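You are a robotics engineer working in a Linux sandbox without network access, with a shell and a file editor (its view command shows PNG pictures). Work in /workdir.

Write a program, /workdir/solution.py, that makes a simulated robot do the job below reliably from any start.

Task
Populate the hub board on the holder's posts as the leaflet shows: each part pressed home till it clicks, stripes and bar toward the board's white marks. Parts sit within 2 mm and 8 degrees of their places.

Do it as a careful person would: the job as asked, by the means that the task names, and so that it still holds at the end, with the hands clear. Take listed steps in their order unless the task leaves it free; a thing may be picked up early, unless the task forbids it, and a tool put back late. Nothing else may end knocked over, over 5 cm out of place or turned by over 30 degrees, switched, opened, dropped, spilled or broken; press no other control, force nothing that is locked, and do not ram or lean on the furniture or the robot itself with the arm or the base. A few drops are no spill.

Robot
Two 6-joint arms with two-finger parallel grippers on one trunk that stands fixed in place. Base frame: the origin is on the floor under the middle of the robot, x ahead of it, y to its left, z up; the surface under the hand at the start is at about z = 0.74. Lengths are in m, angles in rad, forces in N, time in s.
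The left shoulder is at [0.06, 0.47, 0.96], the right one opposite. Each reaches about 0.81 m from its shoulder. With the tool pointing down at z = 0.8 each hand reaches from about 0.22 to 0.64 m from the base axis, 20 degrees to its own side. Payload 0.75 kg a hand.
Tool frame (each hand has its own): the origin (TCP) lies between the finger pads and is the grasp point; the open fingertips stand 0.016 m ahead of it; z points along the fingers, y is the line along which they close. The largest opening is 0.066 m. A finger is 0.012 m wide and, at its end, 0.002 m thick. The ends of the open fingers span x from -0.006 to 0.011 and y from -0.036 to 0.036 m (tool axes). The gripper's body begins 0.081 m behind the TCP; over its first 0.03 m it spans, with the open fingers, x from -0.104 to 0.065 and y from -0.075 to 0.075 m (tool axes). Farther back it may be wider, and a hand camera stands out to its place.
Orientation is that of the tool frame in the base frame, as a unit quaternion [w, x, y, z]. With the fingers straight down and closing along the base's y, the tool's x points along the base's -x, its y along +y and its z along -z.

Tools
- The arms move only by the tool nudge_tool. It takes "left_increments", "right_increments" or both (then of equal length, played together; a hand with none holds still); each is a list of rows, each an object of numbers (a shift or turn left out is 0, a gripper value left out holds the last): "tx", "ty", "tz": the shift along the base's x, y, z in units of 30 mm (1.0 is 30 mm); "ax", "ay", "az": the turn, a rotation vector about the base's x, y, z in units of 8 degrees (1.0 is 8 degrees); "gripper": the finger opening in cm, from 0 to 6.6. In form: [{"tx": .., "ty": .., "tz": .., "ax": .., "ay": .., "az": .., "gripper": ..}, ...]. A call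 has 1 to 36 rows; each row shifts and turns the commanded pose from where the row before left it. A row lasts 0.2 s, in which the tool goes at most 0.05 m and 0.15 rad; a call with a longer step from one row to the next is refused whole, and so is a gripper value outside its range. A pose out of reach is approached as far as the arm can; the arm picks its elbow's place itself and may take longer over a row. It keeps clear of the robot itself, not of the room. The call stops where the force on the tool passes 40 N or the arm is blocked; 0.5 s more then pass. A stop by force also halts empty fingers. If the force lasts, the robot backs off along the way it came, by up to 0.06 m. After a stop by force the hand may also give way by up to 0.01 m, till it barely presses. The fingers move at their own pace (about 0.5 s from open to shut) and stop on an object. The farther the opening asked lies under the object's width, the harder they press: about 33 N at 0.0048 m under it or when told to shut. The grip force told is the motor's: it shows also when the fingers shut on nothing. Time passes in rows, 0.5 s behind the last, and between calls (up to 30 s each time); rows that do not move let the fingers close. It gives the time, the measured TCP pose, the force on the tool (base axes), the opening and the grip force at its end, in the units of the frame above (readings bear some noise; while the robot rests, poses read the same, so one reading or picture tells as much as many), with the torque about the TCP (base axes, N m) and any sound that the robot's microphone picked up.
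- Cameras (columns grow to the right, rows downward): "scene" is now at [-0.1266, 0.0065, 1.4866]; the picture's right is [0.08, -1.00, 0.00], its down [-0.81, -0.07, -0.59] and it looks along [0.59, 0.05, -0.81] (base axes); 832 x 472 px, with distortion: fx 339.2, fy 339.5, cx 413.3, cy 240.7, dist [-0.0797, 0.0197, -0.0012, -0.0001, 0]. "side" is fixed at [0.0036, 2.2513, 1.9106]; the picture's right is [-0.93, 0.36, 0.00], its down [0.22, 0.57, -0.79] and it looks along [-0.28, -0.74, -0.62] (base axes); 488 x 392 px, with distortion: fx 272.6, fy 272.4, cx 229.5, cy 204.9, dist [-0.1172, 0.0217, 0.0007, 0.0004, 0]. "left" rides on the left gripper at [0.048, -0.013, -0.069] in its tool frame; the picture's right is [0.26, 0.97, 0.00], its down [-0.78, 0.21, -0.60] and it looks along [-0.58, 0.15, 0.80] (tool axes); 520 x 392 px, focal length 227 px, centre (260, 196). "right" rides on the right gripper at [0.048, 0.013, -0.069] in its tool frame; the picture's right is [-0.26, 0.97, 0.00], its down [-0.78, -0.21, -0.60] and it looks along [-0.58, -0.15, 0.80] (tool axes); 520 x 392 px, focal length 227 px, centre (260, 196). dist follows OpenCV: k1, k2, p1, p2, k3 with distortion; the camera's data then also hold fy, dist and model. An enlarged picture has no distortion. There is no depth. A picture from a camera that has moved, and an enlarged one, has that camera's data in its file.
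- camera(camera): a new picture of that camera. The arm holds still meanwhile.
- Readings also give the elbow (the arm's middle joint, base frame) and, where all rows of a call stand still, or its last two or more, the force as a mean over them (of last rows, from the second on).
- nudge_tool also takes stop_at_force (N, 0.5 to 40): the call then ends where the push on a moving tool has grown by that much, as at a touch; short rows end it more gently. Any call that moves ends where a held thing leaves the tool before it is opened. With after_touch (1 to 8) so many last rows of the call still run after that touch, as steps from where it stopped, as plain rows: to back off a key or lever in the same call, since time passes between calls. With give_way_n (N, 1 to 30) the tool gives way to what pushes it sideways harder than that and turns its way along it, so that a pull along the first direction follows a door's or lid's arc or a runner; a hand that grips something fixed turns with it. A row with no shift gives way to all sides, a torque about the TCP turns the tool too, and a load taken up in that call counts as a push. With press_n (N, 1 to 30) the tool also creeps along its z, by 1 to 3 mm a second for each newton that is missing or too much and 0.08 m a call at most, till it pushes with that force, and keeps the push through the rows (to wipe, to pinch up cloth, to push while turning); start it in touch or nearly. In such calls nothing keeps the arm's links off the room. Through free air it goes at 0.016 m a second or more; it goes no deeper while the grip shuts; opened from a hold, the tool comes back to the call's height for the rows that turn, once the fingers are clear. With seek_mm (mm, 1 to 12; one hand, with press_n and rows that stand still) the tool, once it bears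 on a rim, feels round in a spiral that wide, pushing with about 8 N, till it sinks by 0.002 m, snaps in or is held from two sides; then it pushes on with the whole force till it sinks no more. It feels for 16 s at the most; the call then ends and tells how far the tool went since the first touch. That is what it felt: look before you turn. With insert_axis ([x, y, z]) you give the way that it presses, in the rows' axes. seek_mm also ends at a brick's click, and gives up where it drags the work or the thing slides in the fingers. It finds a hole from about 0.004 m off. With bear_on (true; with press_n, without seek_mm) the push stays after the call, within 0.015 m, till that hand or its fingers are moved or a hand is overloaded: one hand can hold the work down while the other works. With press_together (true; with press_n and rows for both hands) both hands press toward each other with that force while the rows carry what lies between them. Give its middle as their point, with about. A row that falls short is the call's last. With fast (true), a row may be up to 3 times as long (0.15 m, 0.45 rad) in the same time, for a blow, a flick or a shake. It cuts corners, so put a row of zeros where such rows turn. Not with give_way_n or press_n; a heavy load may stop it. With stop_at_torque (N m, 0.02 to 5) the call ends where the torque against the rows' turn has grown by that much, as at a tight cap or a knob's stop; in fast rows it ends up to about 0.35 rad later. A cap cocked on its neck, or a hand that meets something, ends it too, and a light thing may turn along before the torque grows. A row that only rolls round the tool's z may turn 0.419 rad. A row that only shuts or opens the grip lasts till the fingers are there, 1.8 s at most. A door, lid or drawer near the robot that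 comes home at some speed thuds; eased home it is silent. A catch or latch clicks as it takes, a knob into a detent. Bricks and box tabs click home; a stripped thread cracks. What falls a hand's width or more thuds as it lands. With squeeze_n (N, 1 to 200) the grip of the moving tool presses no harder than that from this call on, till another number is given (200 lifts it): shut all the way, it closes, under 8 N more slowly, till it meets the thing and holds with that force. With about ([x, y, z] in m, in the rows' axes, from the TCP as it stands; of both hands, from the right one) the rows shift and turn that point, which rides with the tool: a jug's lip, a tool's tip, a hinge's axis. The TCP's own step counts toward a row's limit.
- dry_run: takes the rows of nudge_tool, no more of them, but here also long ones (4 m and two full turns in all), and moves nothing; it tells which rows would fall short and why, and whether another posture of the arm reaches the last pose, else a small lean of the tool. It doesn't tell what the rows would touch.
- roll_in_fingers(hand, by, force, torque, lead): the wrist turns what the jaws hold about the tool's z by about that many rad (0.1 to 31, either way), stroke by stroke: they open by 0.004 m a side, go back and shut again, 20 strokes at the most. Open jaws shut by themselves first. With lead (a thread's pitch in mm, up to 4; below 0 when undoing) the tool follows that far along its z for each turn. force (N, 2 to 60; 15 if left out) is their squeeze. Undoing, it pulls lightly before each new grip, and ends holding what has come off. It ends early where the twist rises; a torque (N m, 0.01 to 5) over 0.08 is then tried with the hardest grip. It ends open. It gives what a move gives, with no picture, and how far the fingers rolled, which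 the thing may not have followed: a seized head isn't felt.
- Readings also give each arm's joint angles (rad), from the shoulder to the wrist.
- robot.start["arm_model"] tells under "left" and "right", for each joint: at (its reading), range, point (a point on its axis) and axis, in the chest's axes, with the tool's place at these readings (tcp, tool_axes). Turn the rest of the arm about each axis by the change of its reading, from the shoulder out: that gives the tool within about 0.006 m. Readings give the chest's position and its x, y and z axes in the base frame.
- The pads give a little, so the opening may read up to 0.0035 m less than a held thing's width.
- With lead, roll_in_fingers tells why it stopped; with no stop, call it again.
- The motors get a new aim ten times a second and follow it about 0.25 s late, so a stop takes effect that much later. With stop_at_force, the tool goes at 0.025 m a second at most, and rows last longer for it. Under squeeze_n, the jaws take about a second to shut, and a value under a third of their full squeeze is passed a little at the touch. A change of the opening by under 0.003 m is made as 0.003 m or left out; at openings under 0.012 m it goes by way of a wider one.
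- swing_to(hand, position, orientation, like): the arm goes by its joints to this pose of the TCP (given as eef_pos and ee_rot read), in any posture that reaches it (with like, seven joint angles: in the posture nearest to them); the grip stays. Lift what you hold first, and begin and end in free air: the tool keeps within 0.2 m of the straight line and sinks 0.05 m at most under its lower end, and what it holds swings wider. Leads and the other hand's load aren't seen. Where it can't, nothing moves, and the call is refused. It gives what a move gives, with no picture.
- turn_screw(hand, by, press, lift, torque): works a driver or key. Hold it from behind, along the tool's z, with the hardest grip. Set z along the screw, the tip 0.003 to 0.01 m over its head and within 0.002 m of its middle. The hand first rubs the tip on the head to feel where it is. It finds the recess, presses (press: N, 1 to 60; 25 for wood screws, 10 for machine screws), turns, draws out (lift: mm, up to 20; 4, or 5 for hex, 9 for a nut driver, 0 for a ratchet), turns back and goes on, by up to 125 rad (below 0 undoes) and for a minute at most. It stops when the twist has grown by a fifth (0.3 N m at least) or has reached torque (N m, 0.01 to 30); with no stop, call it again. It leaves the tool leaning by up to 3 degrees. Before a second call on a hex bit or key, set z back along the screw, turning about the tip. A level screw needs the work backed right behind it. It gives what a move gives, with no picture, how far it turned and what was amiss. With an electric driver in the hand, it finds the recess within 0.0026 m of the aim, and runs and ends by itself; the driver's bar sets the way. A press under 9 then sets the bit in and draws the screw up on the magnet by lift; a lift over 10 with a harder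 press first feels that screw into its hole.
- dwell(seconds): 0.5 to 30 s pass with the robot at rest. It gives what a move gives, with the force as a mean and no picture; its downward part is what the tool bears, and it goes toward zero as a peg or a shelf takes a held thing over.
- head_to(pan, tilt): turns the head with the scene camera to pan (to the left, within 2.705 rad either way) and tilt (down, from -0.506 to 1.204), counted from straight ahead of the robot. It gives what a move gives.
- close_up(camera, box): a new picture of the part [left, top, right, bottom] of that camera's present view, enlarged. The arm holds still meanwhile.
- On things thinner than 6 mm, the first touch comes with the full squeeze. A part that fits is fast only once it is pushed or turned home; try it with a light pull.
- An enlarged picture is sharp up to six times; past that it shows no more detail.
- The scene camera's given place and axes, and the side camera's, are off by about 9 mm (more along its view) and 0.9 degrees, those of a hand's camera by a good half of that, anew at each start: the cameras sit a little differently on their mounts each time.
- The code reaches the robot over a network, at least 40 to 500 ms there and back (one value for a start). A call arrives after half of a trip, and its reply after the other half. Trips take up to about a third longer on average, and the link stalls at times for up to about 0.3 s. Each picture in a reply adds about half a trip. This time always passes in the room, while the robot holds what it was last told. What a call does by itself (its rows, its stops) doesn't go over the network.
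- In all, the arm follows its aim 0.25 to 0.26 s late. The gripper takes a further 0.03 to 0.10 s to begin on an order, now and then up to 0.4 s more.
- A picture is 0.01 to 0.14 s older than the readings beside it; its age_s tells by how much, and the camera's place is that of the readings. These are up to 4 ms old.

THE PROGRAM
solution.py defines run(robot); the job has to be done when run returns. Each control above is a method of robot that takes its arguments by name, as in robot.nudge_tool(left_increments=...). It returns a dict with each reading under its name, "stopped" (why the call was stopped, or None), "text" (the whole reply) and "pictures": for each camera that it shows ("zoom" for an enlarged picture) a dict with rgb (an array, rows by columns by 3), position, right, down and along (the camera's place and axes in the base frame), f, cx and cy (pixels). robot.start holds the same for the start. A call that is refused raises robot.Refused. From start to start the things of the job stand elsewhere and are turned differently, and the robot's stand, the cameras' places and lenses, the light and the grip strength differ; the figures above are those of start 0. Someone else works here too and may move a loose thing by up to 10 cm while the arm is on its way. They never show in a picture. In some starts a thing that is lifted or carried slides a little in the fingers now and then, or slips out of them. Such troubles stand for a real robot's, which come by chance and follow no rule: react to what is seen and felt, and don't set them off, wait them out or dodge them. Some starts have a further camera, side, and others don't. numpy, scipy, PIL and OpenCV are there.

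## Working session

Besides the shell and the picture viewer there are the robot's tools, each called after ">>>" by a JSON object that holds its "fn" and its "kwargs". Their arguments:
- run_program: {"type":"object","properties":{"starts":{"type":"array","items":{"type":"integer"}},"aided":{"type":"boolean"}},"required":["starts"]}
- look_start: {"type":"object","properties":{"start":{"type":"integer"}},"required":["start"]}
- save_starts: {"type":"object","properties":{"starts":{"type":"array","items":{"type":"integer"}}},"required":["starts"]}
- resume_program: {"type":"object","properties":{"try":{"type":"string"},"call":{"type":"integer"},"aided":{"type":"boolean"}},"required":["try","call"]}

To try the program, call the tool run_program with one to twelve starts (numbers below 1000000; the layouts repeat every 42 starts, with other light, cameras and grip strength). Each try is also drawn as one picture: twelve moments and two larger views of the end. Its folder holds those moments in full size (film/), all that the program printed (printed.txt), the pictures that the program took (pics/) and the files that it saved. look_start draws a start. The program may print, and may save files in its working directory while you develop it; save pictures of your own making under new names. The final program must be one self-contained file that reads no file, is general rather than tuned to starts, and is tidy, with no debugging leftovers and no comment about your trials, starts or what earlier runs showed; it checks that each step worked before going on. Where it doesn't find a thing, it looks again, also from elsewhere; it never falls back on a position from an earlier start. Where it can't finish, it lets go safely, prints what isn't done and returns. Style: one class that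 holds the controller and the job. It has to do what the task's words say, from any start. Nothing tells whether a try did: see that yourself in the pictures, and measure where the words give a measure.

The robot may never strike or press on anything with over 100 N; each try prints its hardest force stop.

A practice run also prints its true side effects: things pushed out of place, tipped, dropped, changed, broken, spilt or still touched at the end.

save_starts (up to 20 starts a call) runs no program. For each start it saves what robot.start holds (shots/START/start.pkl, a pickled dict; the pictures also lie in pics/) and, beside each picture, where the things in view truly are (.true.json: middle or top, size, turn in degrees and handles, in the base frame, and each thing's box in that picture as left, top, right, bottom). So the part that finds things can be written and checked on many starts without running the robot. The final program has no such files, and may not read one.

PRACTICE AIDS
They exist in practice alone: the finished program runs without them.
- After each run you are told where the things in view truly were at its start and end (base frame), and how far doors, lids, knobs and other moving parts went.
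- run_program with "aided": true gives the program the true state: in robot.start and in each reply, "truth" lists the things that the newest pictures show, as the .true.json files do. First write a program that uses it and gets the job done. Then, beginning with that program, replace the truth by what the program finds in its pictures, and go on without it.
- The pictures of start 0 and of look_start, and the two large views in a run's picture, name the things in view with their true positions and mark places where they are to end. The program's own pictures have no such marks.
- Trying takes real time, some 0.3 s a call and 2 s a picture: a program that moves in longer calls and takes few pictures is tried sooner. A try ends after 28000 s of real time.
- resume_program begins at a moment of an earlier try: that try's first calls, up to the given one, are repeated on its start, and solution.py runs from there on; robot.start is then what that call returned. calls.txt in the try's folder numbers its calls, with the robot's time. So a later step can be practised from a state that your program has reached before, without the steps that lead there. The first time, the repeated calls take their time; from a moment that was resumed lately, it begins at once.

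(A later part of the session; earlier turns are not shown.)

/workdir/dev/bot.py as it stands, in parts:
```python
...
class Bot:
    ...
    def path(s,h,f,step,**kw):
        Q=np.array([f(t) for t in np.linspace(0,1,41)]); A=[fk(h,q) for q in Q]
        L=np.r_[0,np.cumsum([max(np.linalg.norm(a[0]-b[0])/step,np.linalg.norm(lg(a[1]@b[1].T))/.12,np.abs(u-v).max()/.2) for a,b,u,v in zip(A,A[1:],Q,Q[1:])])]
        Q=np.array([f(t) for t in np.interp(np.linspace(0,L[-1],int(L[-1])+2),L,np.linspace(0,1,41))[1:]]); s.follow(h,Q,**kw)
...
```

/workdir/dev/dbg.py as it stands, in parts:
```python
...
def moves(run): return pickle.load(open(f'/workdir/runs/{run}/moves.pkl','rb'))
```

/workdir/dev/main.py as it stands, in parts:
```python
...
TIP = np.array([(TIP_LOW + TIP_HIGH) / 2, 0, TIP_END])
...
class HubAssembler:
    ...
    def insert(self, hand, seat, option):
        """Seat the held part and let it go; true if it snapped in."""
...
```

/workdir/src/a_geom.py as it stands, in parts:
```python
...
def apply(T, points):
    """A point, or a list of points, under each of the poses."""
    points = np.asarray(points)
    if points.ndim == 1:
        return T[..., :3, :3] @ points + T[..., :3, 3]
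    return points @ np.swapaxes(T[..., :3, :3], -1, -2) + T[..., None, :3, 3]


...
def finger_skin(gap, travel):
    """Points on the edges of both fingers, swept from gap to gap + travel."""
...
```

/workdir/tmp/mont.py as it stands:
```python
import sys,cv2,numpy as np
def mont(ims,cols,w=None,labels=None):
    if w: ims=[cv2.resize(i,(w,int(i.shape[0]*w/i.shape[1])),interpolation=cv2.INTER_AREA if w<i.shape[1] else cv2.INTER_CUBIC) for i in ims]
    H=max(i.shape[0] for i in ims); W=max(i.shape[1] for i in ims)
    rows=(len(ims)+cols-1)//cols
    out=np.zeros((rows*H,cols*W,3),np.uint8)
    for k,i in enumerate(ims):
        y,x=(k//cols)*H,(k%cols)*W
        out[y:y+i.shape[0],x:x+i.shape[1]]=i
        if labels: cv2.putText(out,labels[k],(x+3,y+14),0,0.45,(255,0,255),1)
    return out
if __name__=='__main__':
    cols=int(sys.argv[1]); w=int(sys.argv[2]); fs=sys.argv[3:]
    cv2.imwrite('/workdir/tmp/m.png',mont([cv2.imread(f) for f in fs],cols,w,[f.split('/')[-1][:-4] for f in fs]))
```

```bash
cd /workdir; cut -c1-230 runs/039_start0/log.txt | grep -v "CK real" | grep -v examine | tail -100
```

```text
174 t453 holder [470.9  -7.7 753. ] h-90 0.8849530559339476
176 t460   last fit 0.71
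178 t464   settle l 1.3 -0.4,-0.9,0.1
179 t466   settle l 0.9 -0.6,-0.1,0.1
180 t467   closed gap 17.4 for 18.2 err [-0.07  0.15  0.  ] [-0.  0. -0.]
184 t477   settle l 1.5 0.5,0.1,1.8 0.4,-0.4,0.8
186 t481 board ('[472.6  -7.9 781.2] h-90', array([-0., -0.]))
187 t484   settle l 1.5 0.8,-0.2,0.5
188 t484 board ('[471.7  -7.7 780.7] h-90', array([-0.  ,  0.01]))
191 t492   settle l 0.8 0.8,-1.0,1.9 -1.0,0.8,-2.0 -0.4,-0.4,-0.3
196 t502 board ('[471.3  -7.4 768.6] h-90', array([-0., -0.]))
197 t502 holder [471.3  -7.9 753. ] h-90 0.8922779110394119
197 t502 PICK right chip [ 258. -168.  746.] cost 10.9 own 3.0  tilt 10 hz 0.98 w 22 9.0 bite [9.35 0.42]
199 t511   last fit 0.76
201 t515   settle r 1.3 -0.1,-0.0,0.2
202 t517   settle r 0.9 -0.0,0.6,-0.4
203 t518   closed gap 20.7 for 22.0 err [-0.08  1.11  0.24] [-0.  0. -0.]
205 t521   hold r chip True views 1 share 0.65 len 179 d [ 0.29 -0.06  0.15] rot [ 0.   -0.01  0.  ] mid [ 3.18 -0.05 11.32] gap 20.7 bite [10.26  0.42]
205 t521 HANDOVER from right cost 5.9 offer 4.8 at [340.  -8. 823.] w 19
212 t536   hold r chip True views 2 share 0.64 len 345 d [ 0.03 -0.03 -0.2 ] rot [ 0.55  0.02 -3.09] mid [ 3.21 -0.08 11.12] gap 20.7 bite [12.02  0.13]
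213 t540 TROUBLE a chip cannot be handed over as it is held
214 t541 HANDOVER from right cost 5.7 offer 4.8 at [365. -10. 824.] w 19
221 t557   hold r chip True views 2 share 0.60 len 343 d [ 0.1   0.09 -0.08] rot [-0.01 -0.03 -0.01] mid [ 3.31  0.01 11.04] gap 20.7 bite [12.63  0.18]
221 t557   last fit 0.60
223 t561   settle l 1.3 0.1,0.5,-0.6
224 t563   settle l 0.9 -0.2,0.3,-0.1
225 t564   closed gap 17.8 for 19.0 err [ 0.09 -0.19 -0.12] [ 0. -0.  0.]
228 t569   hold l chip True views 1 share 0.67 len 156 d [-1.16  0.31  1.49] rot [-0.02  0.03 -0.01] mid [-5.21  0.32 17.62] gap 17.8 bite [0.04 0.07]
228 t569 INSERT left ('chip', 0, 40) cost 10.5 tilt 48 q3 1.04 travel 9.0
234 t583   hold l chip True views 2 share 0.62 len 296 d [ 0.61 -0.36 -1.2 ] rot [ 0.04 -0.02  0.02] mid [-4.6  -0.04 16.42] gap 17.8 bite [2.21 0.03]
234 t583   board d [ 0.02 -0.35  0.32] [ 0.29  0.68 -2.21] share 0.56 | tips [-0.04  0.4   8.05] rot [0.04 0.02 0.02]
235 t586   settle l 1.1 0.1,-0.1,-0.5
236 t588   feel 0.9,-0.7,-3.8/-2/5N
239 t590   hold l chip True views 2 share 0.65 len 294 d [ 0.1  -0.05 -0.25] rot [ 0.   -0.01  0.  ] mid [-4.5  -0.09 16.17] gap 17.8 bite [3.26 0.01]
239 t590   board d [0.73 0.54 0.26] [-1.59 -0.05 -0.18] share 0.48 | tips [ 0.2   0.33 -3.59] rot [ 0.01  0.   -0.01]
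242 t595 TEXT heard: snap
242 t595   press way 2.9 0.1,0.2,-0.5/7N 0.0,0.2,-0.6/12N 0.1,0.3,-1.7/14N
244 t598   inserted True 1
244 t598 PICK right crystal [322. -85. 753.] cost 8.9 own 3.4  tilt 5 hz -0.00 w 10.3 9.0 bite [8.19 0.65]
247 t612   last fit 0.75
249 t616   settle r 1.3 -0.0,0.2,0.2
251 t621   settle r 0.9 -0.7,-1.8,-0.9 0.3,0.2,-0.6
252 t622   closed gap 9.2 for 10.3 err [-0.38 -0.04  0.54] [-0.   -0.01 -0.  ]
254 t625   hold r crystal True views 1 share 0.46 len 71 d [-0.41 -0.46  1.94] rot [-0.14 -0.03 -0.06] mid [ 7.39 -0.48 16.75] gap 9.2 bite [0.84 1.3 ]
254 t625 HANDOVER from right cost 2.6 offer 2.2 at [338. -57. 804.] w 4.0
261 t641   hold r crystal True views 2 share 0.62 len 111 d [1.6  0.62 0.16] rot [-1.43  0.09  0.08] mid [ 8.98  0.14 16.91] gap 3.7 bite [8.36 3.  ]
261 t641   last fit 0.62
263 t646   settle l 1.3 0.2,0.6,0.3
265 t650   settle l 0.9 0.1,1.1,-0.2 0.3,-0.0,0.1
266 t651   closed gap 9.2 for 10.3 err [-0.07 -0.1   0.34] [-0.  0. -0.]
269 t656   hold l crystal True views 1 share 0.58 len 46 d [-0.23 -0.04  1.73] rot [ 0.   -0.03  0.02] mid [-3.95 -0.01 20.09] gap 9.2 bite [8.51 0.19]
269 t656 INSERT left ('crystal', 0, 16) cost 2.7 tilt 41 q3 1.00 travel 9.0
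277 t678   hold l crystal True views 2 share 0.66 len 90 d [ 0.81  0.05 -1.37] rot [-0.01  0.01 -0.02] mid [-3.14  0.04 18.72] gap 9.2 bite [15.64  0.08]
277 t678   board d [ 0.27  0.61 -0.55] [ 0.08  0.15 -0.35] share 0.61 | tips [-1.13  0.48  7.75] rot [-0.01  0.02  0.01]
281 t688   settle l 1.1 0.3,-1.1,1.0 1.4,-0.8,3.7 -1.6,0.8,-2.3 0.6,0.0,0.3
282 t690   feel 0.1,-0.3,-3.1/-3/6N
286 t694   hold l crystal True views 2 share 0.57 len 96 d [-0.05 -0.04 -0.16] rot [ 0.   -0.01  0.  ] mid [-3.19  0.01 18.56] gap 9.2 bite [16.19  0.07]
286 t694   board d [ 0.13 -0.25  0.14] [ 2.21  0.35 -0.13] share 0.56 | tips [-0.38 -0.02 -2.92] rot [ 0.01 -0.01 -0.  ]
288 t698 TEXT heard: snap
288 t698   press way 2.4 -0.4,0.7,-0.3/9N -0.2,1.2,-1.1/10N
290 t701   inserted True 2
290 t701 PICK right fuse [ 444. -235.  744.] cost 4.0 own 2.6  tilt 50 hz -0.77 w 4.0 9.0 bite [17.82  1.98]
292 t708   last fit 0.70
294 t711   settle r 1.3 0.1,0.1,-0.2
295 t713   settle r 0.9 -0.1,0.8,-0.1
296 t715   closed gap 3.3 for 4.0 err [-0.13  0.28  0.33] [-0.  0. -0.]
298 t718   hold r fuse True views 1 share 0.67 len 27 d [ 1.57 -0.13  0.3 ] rot [0.03 0.27 0.  ] mid [ 3.81 -0.14 18.56] gap 3.3 bite [19.94  1.63]
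298 t718 INSERT right ('fuse', -42, -23) cost 2.0 tilt 27 q3 1.02 travel 9.0
305 t740   hold r fuse True views 2 share 0.64 len 68 d [-1.41 -0.04 -0.29] rot [ 0.01 -0.24 -0.01] mid [ 2.4  -0.18 18.27] gap 3.3 bite [20.93  1.89]
305 t740   board d [-0.58 -0.49  0.04] [ 0.48 -0.86  0.98] share 0.63 | tips [-2.48 -0.34  3.8 ] rot [0.   0.24 0.  ]
308 t748   settle r 1.1 0.4,0.7,1.3 -0.0,1.6,1.0 -0.1,-0.4,0.2
310 t752   feel 1.7,0.9,-0.4/2/7N -0.6,-0.2,-3.1/6/6N
313 t754   hold r fuse True views 2 share 0.51 len 72 d [ 0.21 -0.01 -0.2 ] rot [-0.01  0.01  0.  ] mid [ 2.61 -0.19 18.07] gap 3.3 bite [22.53  1.82]
313 t754   board d [-0.64 -0.64 -0.06] [-1.08 -0.64 -1.68] share 0.61 | tips [ 0.29  0.1  -2.79] rot [-0.01 -0.02  0.  ]
316 t759 TEXT heard: snap
316 t759   press way 2.6 -0.1,-1.1,-0.2/9N 0.0,-1.2,-0.4/11N -0.1,-1.3,-0.8/12N
318 t763   inserted True 3
318 t763 PICK left fuse [344.  30. 752.] cost 10.0 own 4.2  tilt 0 hz -0.00 w 8.4 9.0 bite [6.07 0.92]
321 t775   last fit 0.74
323 t779   settle l 1.3 -0.3,0.2,0.6
325 t783   settle l 0.9 0.6,-0.6,0.7 0.2,-0.1,0.1
326 t785   closed gap 7.4 for 8.4 err [-0.49 -0.08 -0.09] [ 0. -0. -0.]
328 t787   hold l fuse True views 1 share 0.66 len 64 d [ 0.29 -0.04 -0.78] rot [-0.01  0.02  0.01] mid [ 8.2  -0.05 14.28] gap 7.4 bite [6.27 0.6 ]
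328 t787 HANDOVER from left cost 3.0 offer 2.6 at [368.  14. 800.] w 4.0
335 t804   hold l fuse True views 2 share 0.60 len 99 d [-1.04  0.08  0.91] rot [ 0.06 -0.08 -0.  ] mid [ 7.16  0.04 15.19] gap 7.4 bite [6.83 0.95]
335 t804   last fit 0.60
338 t811   settle r 1.3 -0.7,-0.8,-1.1 0.3,0.1,0.2
340 t815   settle r 0.9 -0.8,-0.9,-0.6 -0.2,0.5,-0.2
341 t817   closed gap 3.3 for 4.0 err [-0.56  0.11  0.64] [-0. -0.  0.]
344 t821   hold r fuse True views 1 share 0.56 len 56 d [-0.19 -0.01 -1.47] rot [-0.03 -0.   -0.01] mid [ 9.56  0.   15.86] gap 3.3 bite [24.79  1.15]
344 t821 INSERT right ('fuse', -14, -23) cost 1.2 tilt 30 q3 1.17 travel 9.0
350 t833   hold r fuse True views 2 share 0.52 len 99 d [-0.21  0.01  0.79] rot [0.03 0.03 0.01] mid [ 9.35  0.01 16.65] gap 3.3 bite [21.65  0.78]
350 t833   board d [ 1.29 -0.69  0.33] [-0.41 -0.73  3.7 ] share 0.66 | tips [ 2.98 -0.24  2.75] rot [-0.03  0.03 -0.02]
354 t844   settle r 1.1 1.5,0.3,1.9 -0.5,-1.5,-0.3 0.6,0.9,1.3 0.2,-0.2,0.0
358 t853   feel 1.4,0.2,-0.7/1/7N 0.5,1.0,-0.6/-2/7N 0.1,0.4,-0.6/0/6N -0.8,-0.9,-3.4/0/4N
361 t854   hold r fuse True views 2 share 0.53 len 99 d [-0.09 -0.19 -0.24] rot [ 0.02 -0.03  0.  ] mid [ 9.26 -0.18 16.41] gap 3.3 bite [23.37  0.91]
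361 t854   board d [-0.18 -0.12 -0.15] [-0.04 -0.07  0.2 ] share 0.64 | tips [ 0.04  0.12 -2.84] rot [-0.02 -0.04 -0.01]
368 t864 TEXT heard: snap
368 t864   press way 2.5 -0.4,-1.3,-0.2/5N -0.3,-1.2,-0.3/9N -0.2,-1.0,-0.4/14N -0.2,-1.0,-0.6/17N -0.3,-0.8,-0.5/19N -0.1,-0.9,-0.6/24N 0.0,-0.8,-1.4/24N
370 t868   inserted True 4
```

```bash
cd /workdir; cut -c1-200 runs/039_start7/log.txt | grep -v "CK real" | head -48; ls runs/039_start7 | grep -v '^[pf]0' | head -30
```

```text
37 t86 fingers left [-0.31 -0.38 -0.1 ] [ 0.  0. -0.] [np.float64(0.73), np.float64(0.76)]
67 t169 fingers right [-0.22  0.13 -0.08] [-0.  0.  0.] [np.float64(0.78), np.float64(0.76)]
74 t180 examine [ 352. -149.  754.] ('small_cap', array([ 356.2, -147.4,  753.7]), array([ 0.98,  0.18, -0.  ])) small_cap:61/0.78 crystal:8/0.37 large_cap:4/0.23
77 t187 examine [ 317. -144.  754.] ('small_cap', array([ 320.9, -144.5,  753.7]), array([ 0.98, -0.17, -0.  ])) small_cap:58/0.77 large_cap:11/0.25 crystal:8/0.37
80 t194 examine [ 294. -118.  754.] ('fuse', array([ 295.7, -115. ,  752. ]), array([0., 1., 0.])) fuse:48/0.68 crystal:16/0.45 large_cap:12/0.31
83 t202 examine [ 335. -108.  754.] ('small_cap', array([ 337.2, -108.4,  753.7]), array([ 0.99, -0.17,  0.  ])) small_cap:61/0.76 crystal:10/0.39 large_cap:4/0.22
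87 t212 examine [325. -66. 754.] ('fuse', array([329.5, -66. , 753.8]), array([ 0., -1., -0.])) fuse:53/0.76 crystal:10/0.38 large_cap:3/0.18
91 t220 examine [274.  52. 744.] ('host', array([270.8,  45.6, 746. ]), array([-1.,  0., -0.])) host:70/0.73 usb:17/0.38 crystal:14/0.42
95 t229 examine [406. 123. 744.] ('fuse', array([408.6, 121.8, 744.2]), array([1., 0., 0.])) fuse:39/0.60 large_cap:17/0.35 crystal:10/0.39
98 t235 examine [437.  91. 754.] ('usb', array([437.2,  89.4, 753.1]), array([-0.,  1., -0.])) usb:81/0.81 host:23/0.43 crystal:11/0.41
102 t246 examine [617. 182. 744.] None large_cap:9/0.19 crystal:-5/0.19 jack:-10/0.12
106 t254 examine [613. 221. 744.] None large_cap:19/0.16 crystal:-5/0.18 jack:-5/0.09
109 t261 examine [628. 252. 744.] None large_cap:9/0.18 usb:-2/0.23 jack:-3/0.21
113 t270 examine [643. 272. 744.] None large_cap:18/0.15 jack:1/0.15 crystal:-5/0.19
117 t279 examine [634. 318. 744.] None large_cap:4/0.14 crystal:-7/0.17 jack:-10/0.09
121 t289 examine [611. 201. 744.] None large_cap:14/0.19 jack:-4/0.15 crystal:-9/0.14
125 t298 examine [572. -73. 754.] ('jack', array([565.1, -71.2, 754.8]), array([ 1., -0.,  0.])) jack:68/0.76 large_cap:41/0.37 host:18/0.46
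129 t307 examine [ 583. -114.  754.] ('large_cap', array([ 583.3, -116. ,  755.9]), array([ 0.98, -0.17,  0.  ])) large_cap:101/0.80 crystal:15/0.43 host:13/0.35
133 t316 examine [ 483. -257.  754.] ('usb', array([ 484.2, -252.9,  753.1]), array([ 0.,  1., -0.])) usb:81/0.81 host:12/0.39 crystal:10/0.37
136 t323 examine [ 438. -257.  762.] ('coil', array([ 439.5, -256.7,  760.8]), array([-0., -0.,  1.])) coil:54/0.69 large_cap:34/0.57 crystal:2/0.28
142 t339 examine [ 333. -235.  754.] ('chip', array([ 321.6, -231.1,  754.8]), array([-0., -0.,  1.])) chip:151/0.79 chip:55/0.44 large_cap:29/0.35
146 t356 examine [ 317. -384.  744.] ('small_cap', array([ 318. , -381.2,  743.7]), array([1.  , 0.01, 0.  ])) small_cap:57/0.76 crystal:12/0.41 usb:7/0.33
149 t362 examine [ 288. -359.  744.] None large_cap:5/0.36 usb:5/0.30 crystal:4/0.31
153 t371 examine [ 481. -379.  744.] ('fuse', array([ 482. , -377.9,  742. ]), array([-0., -1., -0.])) fuse:52/0.73 crystal:15/0.44 jack:5/0.32
157 t380 examine [ 298. -349.  744.] ('usb', array([ 299.1, -356.2,  743.1]), array([-0.,  1., -0.])) usb:66/0.74 host:14/0.37 crystal:9/0.37
161 t390 examine [271.  70. 744.] None large_cap:15/0.25 usb:10/0.32 jack:2/0.26
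164 t396 examine [286.  70. 744.] None large_cap:13/0.25 usb:2/0.28 crystal:2/0.28
168 t405 examine [463. -14. 754.] None large_cap:11/0.25 crystal:-1/0.24 host:-3/0.23
172 t414 examine [588. -30. 754.] None large_cap:11/0.31 crystal:9/0.36 usb:7/0.33
176 t424 examine [613. 329. 744.] None crystal:2/0.28 usb:-1/0.24 large_cap:-2/0.30
176 t424 Counter({'crystal': 1, 'usb': 1})
178 t428 board ('[513.   43.9 765.6] h-90', array([ 0., -0.]))
180 t431 holder [ 467.8 -106.1  753. ] h-90 0.9290610804811961
180 t431 TROUBLE the board is out of reach
182 t434 board ('[513.   44.5 766. ] h-90', array([-0.,  0.]))
183 t434 holder [ 467.8 -106.1  753. ] h-90 0.9288273200414798
183 t434 TROUBLE the board is out of reach
184 t434 board ('[513.   44.4 766. ] h-90', array([-0.,  0.]))
185 t434 holder [ 467.9 -106.2  753. ] h-90 0.9264890383018586
185 t434 TROUBLE the board is out of reach
187 t438 board ('[512.9  44.2 766. ] h-90', array([-0., -0.]))
188 t438 holder [ 467.7 -106.   753. ] h-90 0.9283092491041214
188 t438 TROUBLE the board is out of reach
189 t438 board ('[513.   44.4 765.8] h-90', array([-0., -0.]))
191 t442 holder [ 467.9 -105.8  753. ] h-90 0.9353227541179113
191 t442 TROUBLE the board is out of reach
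192 t442 board ('[512.8  44.7 766. ] h-90', array([-0., -0.]))
194 t445 holder [ 468.  -106.1  753. ] h-90 0.900852234134034
calls.txt
ck_0067_calibrate.pkl
ck_0176_survey.pkl
ck_0180_mount_board.pkl
ck_0183_mount_board.pkl
ck_0185_mount_board.pkl
ck_0188_mount_board.pkl
ck_0191_mount_board.pkl
ck_0194_mount_board.pkl
ck_0198_mount_board.pkl
ck_0202_mount_board.pkl
ck_0205_err.pkl
ck_0205_mount_board.pkl
film
film.png
log.txt
moves.pkl
pics
printed.txt
solution.py
```

```bash
cd /workdir; cut -c1-230 runs/039_start31/log.txt | grep -v "CK real" | grep -v "examine" | grep -v "settle" | tail -70
```

```text
36 t86 fingers left [-0.29 -0.27 -0.09] [ 0. -0. -0.] [np.float64(0.78), np.float64(0.84)]
65 t157 fingers right [-0.1   0.23  0.  ] [ 0.  0. -0.] [np.float64(0.81), np.float64(0.87)]
158 t373 Counter({'usb': 2})
160 t378 board ('[566.3 242.7 765.7] h-90', array([-0., -0.]))
162 t381 holder [520.9  92.7 753. ] h-90 0.899886217103374
165 t390   last fit 0.74
178 t420   closed gap 17.4 for 18.2 err [ 0.87  0.09 -0.04] [ 0. -0. -0.]
184 t432 board ('[522.3  93.4 780.7] h-90', array([-0.,  0.]))
194 t452 board ('[521.   92.7 768.8] h-90', array([-0.,  0.]))
195 t452 holder [521.  93. 753.] h-90 0.8892202345896771
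195 t452 PICK right chip [519. -42. 754.] cost 11.4 own 1.4  tilt 40 hz -0.77 w 22 9.0 bite [21.76  3.88]
197 t460   last fit 0.64
205 t476   closed gap 20.9 for 22.0 err [-1.23  0.68  0.38] [-0.  0.  0.]
207 t478   hold r chip True views 1 share 0.76 len 166 d [-1.05 -0.26 -0.15] rot [0.01 0.   0.  ] mid [10.82 -0.28 11.54] gap 20.9 bite [22.37  4.04]
207 t478 PUT right
219 t513 PICK left chip [363.  13. 755.] cost 2.5 own 1.9  tilt 30 hz -0.87 w 22 9.0 bite [11.46  0.08]
223 t528   last fit 0.76
231 t543   closed gap 20.9 for 22.0 err [-0.04 -0.64 -0.2 ] [-0.   -0.    0.01]
233 t546   hold l chip True views 1 share 0.75 len 157 d [0.51 0.39 0.2 ] rot [-0.01  0.08 -0.01] mid [-0.99  0.47 17.77] gap 20.9 bite [9.17 0.19]
233 t546 INSERT left ('chip', 0, 40) cost 2.7 tilt 26 q3 0.95 travel 9.0
240 t565   hold l chip True views 2 share 0.63 len 233 d [ 0.06 -0.22 -0.73] rot [ 0.04 -0.07  0.03] mid [-0.93  0.25 17.04] gap 20.9 bite [13.3   0.34]
240 t565   board d [0.36 0.09 0.27] [ 0.18  2.82 -0.03] share 0.56 | tips [ 0.42 -2.66  2.69] rot [-0.08  0.04 -0.01]
247 t581   feel -0.3,-0.4,-4.3/-1/4N
251 t583   hold l chip True views 2 share 0.58 len 261 d [0.26 0.07 0.48] rot [-0.    0.09 -0.  ] mid [-0.67  0.32 17.53] gap 20.9 bite [11.75  0.09]
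251 t583   board d [-0.25 -0.25  0.41] [-1.25  1.43 -1.27] share 0.5 | tips [-0.14  0.48 -4.96] rot [0.09 0.   0.  ]
257 t590 TEXT heard: snap
257 t590   press way 1.5 0.0,-0.3,-0.0/6N 0.1,-0.3,-0.1/10N 0.1,-0.3,-0.1/14N 0.2,-0.2,-0.2/17N 0.2,-0.3,-0.2/21N 0.5,-0.5,-1.0/22N
259 t594   inserted True 1
259 t594 PICK left crystal [492. 232. 752.] cost 7.8 own 5.6  tilt 30 hz -0.50 w 10.3 9.0 bite [4.5  0.67]
262 t604   last fit 0.81
271 t620   closed gap 20.6 for 10.3 err [ 15.79  -0.4  -29.3 ] [-0.01  0.   -0.01]
271 t620 TROUBLE the left fingers missed
282 t640 PICK left crystal [487. 232. 752.] cost 12.8 own 10.6  tilt 30 hz -0.50 w 10.3 3.0 bite [4.5  0.67]
284 t645   last fit 0.64
294 t665   closed gap 9.0 for 10.3 err [-1.21 -0.55  0.  ] [-0. -0.  0.]
295 t667 TEXT stopped in row 7 (left hand): the held thing left the tool; the commanded pose is now the measured one
295 t667 TROUBLE the left arm fell short: stopped in row 7 (left hand): the held thing left the tool; the commanded pose is now the measured one
303 t679 PICK left crystal [484. 231. 752.] cost 16.6 own 6.6 rough tilt 0 hz 0.00 w 20.0 6.0 bite [22.16  0.28]
305 t685   last fit 0.59
313 t702   closed gap 15.4 for 20.0 err [-1.15  0.1  -0.46] [-0.    0.   -0.01]
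314 t704 PUT left
326 t741 PICK left crystal [372. 118. 752.] cost 7.8 own 5.6  tilt 30 hz -0.50 w 10.3 9.0 bite [4.5  0.67]
328 t746   last fit 0.83
335 t759   closed gap 9.0 for 10.3 err [ 0.38  0.89 -0.43] [-0.01 -0.   -0.01]
337 t761   hold l crystal True views 1 share 0.73 len 64 d [ 0.19 -0.04 -0.75] rot [-0.03 -0.   -0.05] mid [ 3.85 -0.04 17.53] gap 9.0 bite [7.48 0.58]
337 t761 INSERT left ('crystal', 0, 16) cost 3.9 tilt 58 q3 1.51 travel 9.0
343 t775   hold l crystal True views 2 share 0.68 len 109 d [ 0.32  0.04 -0.52] rot [-0.12  0.08 -0.07] mid [ 4.17  0.01 17.02] gap 9.0 bite [10.03  0.64]
343 t775   board d [ 0.21 -0.45 -0.25] [ 1.12 -2.44  2.86] share 0.66 | tips [0.92 1.34 7.14] rot [ 0.08 -0.01  0.14]
343 t775 TROUBLE a crystal does not go into its holes
345 t780 PUT left
354 t814 PICK left crystal [355.  21. 752.] cost 7.8 own 5.6  tilt 30 hz -0.50 w 10.3 9.0 bite [4.5  0.67]
356 t820   last fit 0.82
360 t826   closed gap 9.0 for 10.3 err [-0.47 -0.55 -0.53] [-0.  0.  0.]
362 t829   hold l crystal True views 1 share 0.71 len 71 d [ 0.24  0.58 -0.68] rot [-0.01 -0.02  0.  ] mid [ 4.74  0.58 17.68] gap 9.0 bite [11.33  0.45]
362 t829 Traceback (most recent call last):
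  File "solution.py", line 8, in run
    for seat in SEATS[:4]: j.persist(8,j.advance,seat)
                           ~~~~~~~~~^^^^^^^^^^^^^^^^^^
  File "/workdir/dev/wrap.py", line 89, in persist
    super().persist(tries,f,*a)
    ~~~~~~~~~~~~~~~^^^^^^^^^^^^
  File "/workdir/dev/main.py", line 2082, in persist
    raise RuntimeError(trouble or 'too many tries')
RuntimeError: too many tries
```

```bash
cd /workdir; cut -c1-230 runs/039_start2/log.txt | grep -v "CK real" | grep -v "settle" | tail -120
```

```text
128 t310 examine [615. 426. 744.] None large_cap:18/0.18 jack:4/0.19 usb:-1/0.25
132 t318 examine [622. 438. 744.] None large_cap:22/0.22 jack:7/0.25 usb:-1/0.25
135 t325 examine [630. 461. 744.] None large_cap:31/0.35 jack:14/0.36 host:10/0.37
138 t333 examine [642. 491. 744.] None large_cap:19/0.16 jack:9/0.22 host:1/0.26
142 t345 examine [320. 187. 754.] ('small_cap', array([322.8, 187.3, 753.7]), array([1.  , 0.01, 0.  ])) small_cap:57/0.68 large_cap:30/0.23 crystal:8/0.36
148 t361 examine [278. 237. 744.] ('small_cap', array([270.5, 230. , 743.7]), array([0.65, 0.76, 0.  ])) small_cap:42/0.61 fuse:41/0.60 fuse:36/0.55
152 t380 examine [344. 121. 754.] ('small_cap', array([349. , 122.4, 753.7]), array([ 1.  , -0.01, -0.  ])) small_cap:60/0.74 crystal:11/0.40 usb:2/0.28
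156 t391 examine [316. 315. 754.] ('host', array([311.1, 316.9, 755.4]), array([0., 1., 0.])) host:57/0.74 large_cap:24/0.29 usb:12/0.39
160 t401 examine [368. 290. 762.] None large_cap:36/0.26 jack:4/0.12 crystal:-13/0.08
160 t401 Counter({'fuse': 1})
162 t406 board ('[516.8 249.2 765.7] h-90', array([ 0., -0.]))
164 t409 holder [472.3  99.6 753. ] h-90 0.9031735115239892
166 t413   last fit 0.68
175 t435   closed gap 17.4 for 18.2 err [ 0.95 -1.17  0.03] [-0. -0.  0.]
180 t449 board ('[472.  100.  779.1] h-90', array([-0., -0.]))
182 t452 board ('[472.5 100.  781.1] h-90', array([0.  , 0.01]))
197 t487 board ('[472.   98.7 769. ] h-90', array([-0., -0.]))
198 t487 holder [472.1  99.4 753. ] h-90 0.8424879505288211
198 t487 PICK right chip [486. -85. 755.] cost 10.8 own 0.8  tilt 20 hz -0.94 w 22 9.0 bite [27.02  2.56]
201 t500   last fit 0.86
206 t511   closed gap 20.8 for 22.0 err [ 0.94  0.2  -0.56] [-0. -0.  0.]
208 t513   hold r chip True views 1 share 0.90 len 169 d [ 0.36 -0.12 -1.33] rot [ 0.01 -0.    0.01] mid [ 3.16 -0.16 14.87] gap 20.8 bite [26.3  2.4]
208 t513 PUT right
218 t551 examine [371. -13. 763.] ('chip', array([371.1, -13.4, 762.7]), array([-0.,  0.,  1.])) chip:124/0.78
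218 t551 PICK left chip [371. -13. 763.] cost 2.1 own 1.7  tilt 20 hz -0.94 w 22 9.0 bite [12.32  0.96]
221 t562   last fit 0.77
230 t584   closed gap 20.8 for 22.0 err [-0.91  0.08 -0.07] [-0.01 -0.    0.  ]
232 t586   hold l chip True views 1 share 0.72 len 145 d [-2.02  0.43  1.15] rot [-0.03 -0.02 -0.01] mid [-1.88  0.44 18.71] gap 20.8 bite [3.21 0.35]
232 t586 INSERT left ('chip', 0, 40) cost 4.0 tilt 22 q3 1.18 travel 9.0
239 t607   hold l chip True views 2 share 0.69 len 307 d [ 1.23 -0.26 -1.53] rot [0.03 0.03 0.01] mid [-0.65  0.18 17.17] gap 20.8 bite [14.83  1.08]
239 t607   board d [-0.36  0.15  0.61] [-0.5   2.01  0.76] share 0.59 | tips [0.39 0.98 6.33] rot [ 0.03  0.04 -0.  ]
248 t629   feel 0.4,-0.7,-0.3/-0/6N 1.3,-0.5,-0.2/0/7N 1.1,-1.0,-0.2/-1/7N 0.3,1.6,-0.2/-0/8N 0.7,0.6,-0.3/2/8N -0.6,0.4,-3.2/2/4N
251 t630   hold l chip True views 2 share 0.59 len 306 d [-0.09 -0.   -0.29] rot [-0.01 -0.   -0.  ] mid [-0.73  0.18 16.89] gap 20.8 bite [16.31  1.31]
251 t630   board d [-0.35 -0.24  0.06] [-1.11  0.47 -0.14] share 0.57 | tips [-0.19 -0.49 -2.87] rot [-0.01 -0.01  0.  ]
256 t638 TEXT heard: snap
256 t638   press way 3.6 -0.7,1.1,-1.4/4N -0.7,1.1,-1.6/8N -0.7,1.1,-1.7/11N -0.8,0.8,-2.0/14N -0.3,0.6,-3.0/18N
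258 t642   inserted True 1
258 t642 PICK right crystal [564.   4. 752.] cost 20.4 own 10.4 rough tilt 40 hz -0.63 w 14.0 9.0 bite [4.05 0.7 ]
261 t655   last fit 0.85
269 t673   closed gap 9.3 for 14.0 err [ 0.81 -0.77 -0.07] [0.   0.01 0.  ]
270 t676 PUT right
282 t714 examine [371. -13. 760.] ('crystal', array([372.8, -10.8, 759.9]), array([-0., -1., -0.])) crystal:44/0.79
282 t714 PICK left crystal [373. -11. 760.] cost 7.0 own 6.4  tilt 50 hz -0.77 w 10.3 9.0 bite [4.65 0.74]
285 t729   last fit 0.75
291 t742   closed gap 8.8 for 10.3 err [ 2.29  1.07 -0.13] [-0.    0.01  0.  ]
293 t744   hold l crystal True views 1 share 0.56 len 61 d [1.83 0.1  0.52] rot [0.04 0.41 0.01] mid [ 1.63  0.09 19.24] gap 8.8 bite [0. 0.]
293 t744 PUT left
302 t776 examine [371. -13. 760.] ('crystal', array([370.4, -15.5, 759.9]), array([-0., -1., -0.])) crystal:44/0.77
302 t776 PICK left crystal [370. -16. 760.] cost 7.0 own 6.4  tilt 50 hz -0.77 w 10.3 9.0 bite [4.65 0.74]
304 t782   last fit 0.71
309 t792   closed gap 8.7 for 10.3 err [0.49 1.1  0.34] [-0. -0.  0.]
311 t794   hold l crystal True views 1 share 0.45 len 63 d [0.13 0.44 0.95] rot [-0.01  0.01 -0.01] mid [ 1.74  0.43 19.23] gap 8.7 bite [0.78 0.96]
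311 t794 INSERT left ('crystal', 0, 16) cost 7.8 tilt 42 q3 1.58 travel 9.0
317 t810   hold l crystal True views 2 share 0.43 len 120 d [ 1.34 -0.08 -1.86] rot [-0.12  0.02 -0.18] mid [ 3.08  0.35 17.38] gap 8.7 bite [18.19  0.42]
317 t810   board d [-0.52 -0.73 -0.25] [ 0.25 -0.98  1.11] share 0.7 | tips [ 0.49 -1.4   6.58] rot [-0.03 -0.03  0.21]
329 t839   feel 0.5,-2.2,-0.4/-8/7N 1.7,-0.5,-0.7/-6/7N -0.2,-0.5,-0.7/-8/8N 1.3,0.3,-0.4/-7/5N 0.1,-0.3,-0.7/-6/9N 0.7,-1.3,-0.9/-8/6N 0.1,0.3,-0.9/-8/8N 0.5,-1.4,-0.8/-8/6N
332 t840   hold l crystal True views 2 share 0.59 len 122 d [-0.2  -0.39 -0.6 ] rot [-0.13 -0.01 -0.1 ] mid [ 2.88 -0.04 16.78] gap 8.3 bite [27.38  0.56]
332 t840   board d [0.82 0.73 0.11] [-0.12 -1.49 -0.1 ] share 0.64 | tips [ 0.14 -1.13 -0.36] rot [0.03 0.01 0.15]
339 t857   feel 0.9,-0.3,-0.5/0/7N 1.3,-0.6,-0.6/1/7N 0.4,-0.6,-1.8/-1/3N
343 t861   hold l crystal True views 2 share 0.53 len 122 d [-0.02 -0.05 -0.2 ] rot [-0.03  0.01 -0.03] mid [ 2.85 -0.09 16.58] gap 8.2 bite [29.84  0.61]
343 t861   board d [ 0.25 -0.02 -0.01] [ 0.75 -0.17  0.46] share 0.61 | tips [-0.3  -0.26 -1.98] rot [-0.   -0.    0.04]
354 t876 TEXT heard: snap
354 t876   press way 3.4 -0.7,0.8,-0.9/2N -0.9,0.7,-1.3/4N -1.2,0.9,-1.2/5N -1.3,1.0,-1.2/9N -1.1,1.0,-1.4/15N -1.2,0.9,-1.8/18N -1.5,1.1,-2.1/22N -1.3,1.4,-2.5/24N -1.1,1.4,-2.7/27N -1.0,1.4,-2.8/31N -1.2,1.3,-3.0/36N
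356 t880   inserted True 2
356 t880 PICK right fuse [ 324. -145.  742.] cost 10.0 own 4.2  tilt 0 hz -0.00 w 8.4 9.0 bite [6.07 0.92]
358 t888   last fit 0.82
363 t899   closed gap 7.3 for 8.4 err [-1.17 -0.37  0.3 ] [-0.   -0.01  0.  ]
365 t901   hold r fuse True views 1 share 0.66 len 66 d [-0.06  0.02 -0.28] rot [ 0.06 -0.33  0.  ] mid [ 8.52  0.02 14.48] gap 7.3 bite [5.55 0.17]
365 t901 HANDOVER from right cost 2.3 offer 1.5 at [334. -60. 798.] w 4.0
372 t918   hold r fuse True views 2 share 0.69 len 104 d [ 0.88 -0.2  -0.05] rot [-0.02  0.48  0.03] mid [ 9.4  -0.19 14.42] gap 7.3 bite [2.71 0.8 ]
373 t921 TROUBLE a fuse cannot be handed over as it is held
375 t925 HANDOVER from right cost 2.4 offer 2.2 at [377. -15. 799.] w 4.0
383 t941   hold r fuse True views 2 share 0.64 len 104 d [-0.2   0.08 -0.34] rot [ 0.01 -0.1  -0.02] mid [ 9.2  -0.11 14.09] gap 7.3 bite [3.96 0.49]
383 t941   last fit 0.64
388 t951   closed gap 3.3 for 4.0 err [0.83 0.09 0.1 ] [-0.   -0.    0.01]
391 t956   hold l fuse True views 1 share 0.85 len 10 d [ 0.06  0.03 -0.01] rot [-0.01  0.01  0.02] mid [-4.57  0.02 16.77] gap 3.2 bite [12.3   1.06]
391 t956 INSERT left ('fuse', -42, -23) cost 2.0 tilt 39 q3 1.73 travel 9.0
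397 t968   hold l fuse True views 2 share 0.54 len 59 d [-0.49  0.04 -0.48] rot [-0.01 -0.14  0.01] mid [-5.06  0.06 16.3 ] gap 3.2 bite [12.48  0.49]
397 t968   board d [-0.63 -1.26 -0.24] [-0.07  0.79  0.61] share 0.79 | tips [-0.42  0.12  5.73] rot [-0.    0.15 -0.02]
400 t976   feel 1.5,-1.1,-0.3/3/11N 0.6,0.2,-3.0/2/6N
403 t978   hold l fuse True views 2 share 0.58 len 61 d [ 1.13  0.01 -0.09] rot [-0.03  0.04  0.01] mid [-3.93  0.07 16.2 ] gap 3.2 bite [20.03  0.14]
403 t978   board d [ 0.33  0.69 -0.09] [-0.03 -0.82 -0.63] share 0.71 | tips [ 0.38 -0.1  -2.14] rot [-0.01 -0.04 -0.02]
408 t986 TEXT heard: snap
408 t986   press way 3.2 -0.1,0.2,-0.1/7N -0.3,0.3,-0.2/8N -0.3,0.5,-0.5/11N -0.4,0.6,-0.9/14N -0.4,0.4,-1.4/19N
410 t990   inserted True 3
410 t990 PICK right fuse [333.  -9. 752.] cost 12.2 own 2.2  tilt 0 hz -0.00 w 8.4 9.0 bite [12.99  1.07]
413 t1001   last fit 0.80
421 t1020   closed gap 7.3 for 8.4 err [-0.54  0.61  0.4 ] [ 0. -0.  0.]
423 t1022   hold r fuse True views 1 share 0.67 len 63 d [-1.42 -0.37 -0.43] rot [0.07 0.05 0.03] mid [ 6.39 -0.37 14.51] gap 7.3 bite [25.39  0.68]
423 t1022 PUT right
434 t1062 examine [372. -69. 760.] ('fuse', array([370.8, -69. , 761.7]), array([ 0.,  1., -0.])) fuse:48/0.78
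434 t1062 PICK left fuse [371. -69. 762.] cost 6.9 own 4.8  tilt 30 hz -0.50 w 8.4 9.0 bite [6.72 1.04]
439 t1086   last fit 0.78
446 t1101   closed gap 7.2 for 8.4 err [0.68 0.63 0.51] [ 0.   -0.    0.01]
448 t1103   hold l fuse True views 1 share 0.68 len 53 d [ 0.51 -0.36  0.17] rot [-0.06  0.09  0.01] mid [ 6.79 -0.37 17.44] gap 7.2 bite [6.62 1.2 ]
448 t1103 PUT left
460 t1152 examine [372. -69. 760.] ('fuse', array([371. , -68.4, 762.4]), array([ 0., -1.,  0.])) fuse:50/0.72
460 t1152 PICK left fuse [371. -68. 762.] cost 5.1 own 2.8  tilt 30 hz -0.50 w 8.4 9.0 bite [10.3   0.82]
462 t1157   last fit 0.78
468 t1170   closed gap 7.2 for 8.4 err [0.7  0.54 0.54] [-0.  0. -0.]
470 t1172   hold l fuse True views 1 share 0.70 len 49 d [-0.23 -0.4   0.28] rot [-0.07  0.02  0.02] mid [ 6.08 -0.4  16.88] gap 7.2 bite [12.74  0.74]
470 t1172 PUT left
480 t1218 examine [372. -69. 760.] ('fuse', array([371.7, -71.5, 761.6]), array([-0., -1.,  0.])) fuse:48/0.69
480 t1218 PICK left fuse [372. -71. 762.] cost 5.5 own 3.8  tilt 40 hz -0.64 w 8.4 9.0 bite [7.71 0.78]
482 t1223   last fit 0.76
488 t1235   closed gap 7.2 for 8.4 err [-0.15  0.23 -0.03] [-0.  0.  0.]
490 t1237   hold l fuse True views 1 share 0.76 len 49 d [-0.66 -0.17  0.91] rot [-0.04  0.18 -0.01] mid [ 4.75 -0.18 19.1 ] gap 7.2 bite [1.48 1.53]
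490 t1237 PUT left
504 t1287 examine [372. -69. 760.] ('fuse', array([371. , -69.1, 761.5]), array([-0.,  1.,  0.])) fuse:52/0.74
504 t1287 Traceback (most recent call last):
  File "solution.py", line 8, in run
    for seat in SEATS[:4]: j.persist(8,j.advance,seat)
                           ~~~~~~~~~^^^^^^^^^^^^^^^^^^
  File "/workdir/dev/wrap.py", line 89, in persist
    super().persist(tries,f,*a)
    ~~~~~~~~~~~~~~~^^^^^^^^^^^^
  File "/workdir/dev/main.py", line 2082, in persist
    raise RuntimeError(trouble or 'too many tries')
RuntimeError: too many tries
```

```bash
cd /workdir; for s in 0 7 2 31; do grep "CK real" runs/039_start$s/log.txt | tail -1; stat -c '%w %y' runs/039_start$s/log.txt; done; grep -A14 "PICK left crystal \[492" runs/039_start31/log.txt | cut -c1-260; grep -B1 -A8 "PICK left crystal \[487" runs/039_start31/log.txt | cut -c1-260; ls runs/039_start31/f02[6-9]*
```

```text
370 t868 CK real 843
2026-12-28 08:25:56.149029551 +0000 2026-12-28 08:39:59.468991678 +0000
205 t458 CK real 411
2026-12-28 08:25:56.105157453 +0000 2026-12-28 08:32:47.377011083 +0000
504 t1287 CK real 1263
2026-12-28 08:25:56.545029533 +0000 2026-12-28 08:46:59.352972822 +0000
362 t829 CK real 769
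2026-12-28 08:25:56.145029551 +0000 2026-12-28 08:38:45.036995021 +0000
259 t594 PICK left crystal [492. 232. 752.] cost 7.8 own 5.6  tilt 30 hz -0.50 w 10.3 9.0 bite [4.5  0.67]
262 t604   last fit 0.81
267 t614   settle l 1.3 3.6,-2.6,0.7 -2.3,1.0,-0.2 0.2,2.0,0.4 0.0,0.3,1.2
268 t615   settle l 0.9 0.0,-0.1,-0.2
271 t620   closed gap 20.6 for 10.3 err [ 15.79  -0.4  -29.3 ] [-0.01  0.   -0.01]
271 t620 TROUBLE the left fingers missed
271 t620 CK real 566
278 t631 examine [446. 181. 754.] ('large_cap', array([438.4, 177.7, 755.9]), array([ 0.99, -0.14,  0.  ])) large_cap:74/0.67 host:14/0.37 jack:8/0.35
282 t640 examine [487. 234. 754.] ('crystal', array([486.5, 231.9, 752. ]), array([ 0., -1., -0.])) crystal:26/0.57 large_cap:13/0.22 usb:9/0.34
282 t640 PICK left crystal [487. 232. 752.] cost 12.8 own 10.6  tilt 30 hz -0.50 w 10.3 3.0 bite [4.5  0.67]
284 t645   last fit 0.64
288 t653   settle l 1.3 -0.7,0.6,2.0 1.6,-1.4,1.6 0.4,0.5,0.0
293 t663   settle l 0.9 0.9,1.3,1.7 0.8,0.2,1.8 0.7,-0.3,1.9 1.3,-0.0,1.5 1.1,0.7,-0.2
294 t665   closed gap 9.0 for 10.3 err [-1.21 -0.55  0.  ] [-0. -0.  0.]
295 t667 TEXT stopped in row 7 (left hand): the held thing left the tool; the commanded pose is now the measured one
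282 t640 examine [487. 234. 754.] ('crystal', array([486.5, 231.9, 752. ]), array([ 0., -1., -0.])) crystal:26/0.57 large_cap:13/0.22 usb:9/0.34
282 t640 PICK left crystal [487. 232. 752.] cost 12.8 own 10.6  tilt 30 hz -0.50 w 10.3 3.0 bite [4.5  0.67]
284 t645   last fit 0.64
288 t653   settle l 1.3 -0.7,0.6,2.0 1.6,-1.4,1.6 0.4,0.5,0.0
293 t663   settle l 0.9 0.9,1.3,1.7 0.8,0.2,1.8 0.7,-0.3,1.9 1.3,-0.0,1.5 1.1,0.7,-0.2
294 t665   closed gap 9.0 for 10.3 err [-1.21 -0.55  0.  ] [-0. -0.  0.]
295 t667 TEXT stopped in row 7 (left hand): the held thing left the tool; the commanded pose is now the measured one
295 t667 TROUBLE the left arm fell short: stopped in row 7 (left hand): the held thing left the tool; the commanded pose is now the measured one
295 t667 CK real 615
303 t679 examine [486. 233. 754.] ('crystal', array([484.4, 231. , 752. ]), array([-0., -1., -0.])) crystal:28/0.58 usb:9/0.37 large_cap:6/0.17
runs/039_start31/f0262_close.jpg
runs/039_start31/f0278_ex.jpg
runs/039_start31/f0282_ex.jpg
runs/039_start31/f0284_close.jpg
```

```bash
cd /workdir; python3 tmp/mont.py 4 352 runs/039_start31/f0262_close.jpg runs/039_start31/f0284_close.jpg runs/039_start31/f0328_close.jpg runs/039_start31/f0337_hold.jpg; python3 -c "
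import sys; sys.path.insert(0,'dev')
from dbg import *
for m in moves('039_start31'):
    if 266<=m['n']<=271 or 288<=m['n']<=296 or 333<=m['n']<=336: print(m['n'],m['h'],apply(m['tool'],TIP),'gap %.1f'%m['gap'],m['F'],'low %.1f'%apply(m['tool'],finger_skin(10.,0.))[:,2].min())
"
```

```text
266 left [493.3  234.72 765.77] gap 18.8 [-12.2   4.7   2.7] low 763.3
267 left [493.13 233.04 766.58] gap 18.8 [-5.3  2.   3.2] low 764.0
268 left [493.14 232.58 753.21] gap 18.8 [-10.4   3.9   3.8] low 750.7
269 left [493.87 232.44 753.26] gap 2.6 [ 6.9 -0.9 -1.5] low 750.7
270 left [494.24 232.32 753.16] gap 20.6 [ 7.9 -3.  -0.8] low 750.6
271 left [494.06 233.13 786.67] gap 20.6 [ 1.7 -0.6 -5.8] low 784.1
288 left [487.36 232.93 765.44] gap 13.6 [-8.   3.2  3.8] low 762.9
289 left [487.89 233.74 755.14] gap 13.9 [-9.   4.5  6.2] low 752.6
290 left [487.77 232.56 755.2 ] gap 13.9 [-8.7  4.1  9.1] low 752.7
291 left [487.71 232.08 755.32] gap 13.9 [-9.6  5.2  9.8] low 752.8
292 left [488.34 232.38 754.91] gap 13.9 [-9.   4.4 11.8] low 752.3
293 left [488.09 233.08 753.15] gap 13.6 [-4.7  1.8  3.7] low 750.7
294 left [488.14 232.72 752.79] gap 9.0 [-0.9  0.9  4.2] low 750.3
295 left [483.73 234.72 777.2 ] gap 0.0 [-1.6  1.3  1.4] low 774.5
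296 left [483.73 234.72 777.2 ] gap 0.0 [-2.1  1.4  0.6] low 774.5
333 left [371.67 116.75 753.97] gap 19.4 [-3.9  7.5  3.8] low 751.4
334 left [371.18 117.26 753.75] gap 19.4 [-4.9  8.2  3.4] low 751.2
335 left [372.11 116.78 753.96] gap 9.0 [-0.4  2.1 -0.2] low 751.4
336 left [371.64 118.32 791.4 ] gap 9.0 [ 0.3 -0.7 -6.2] low 788.8
```

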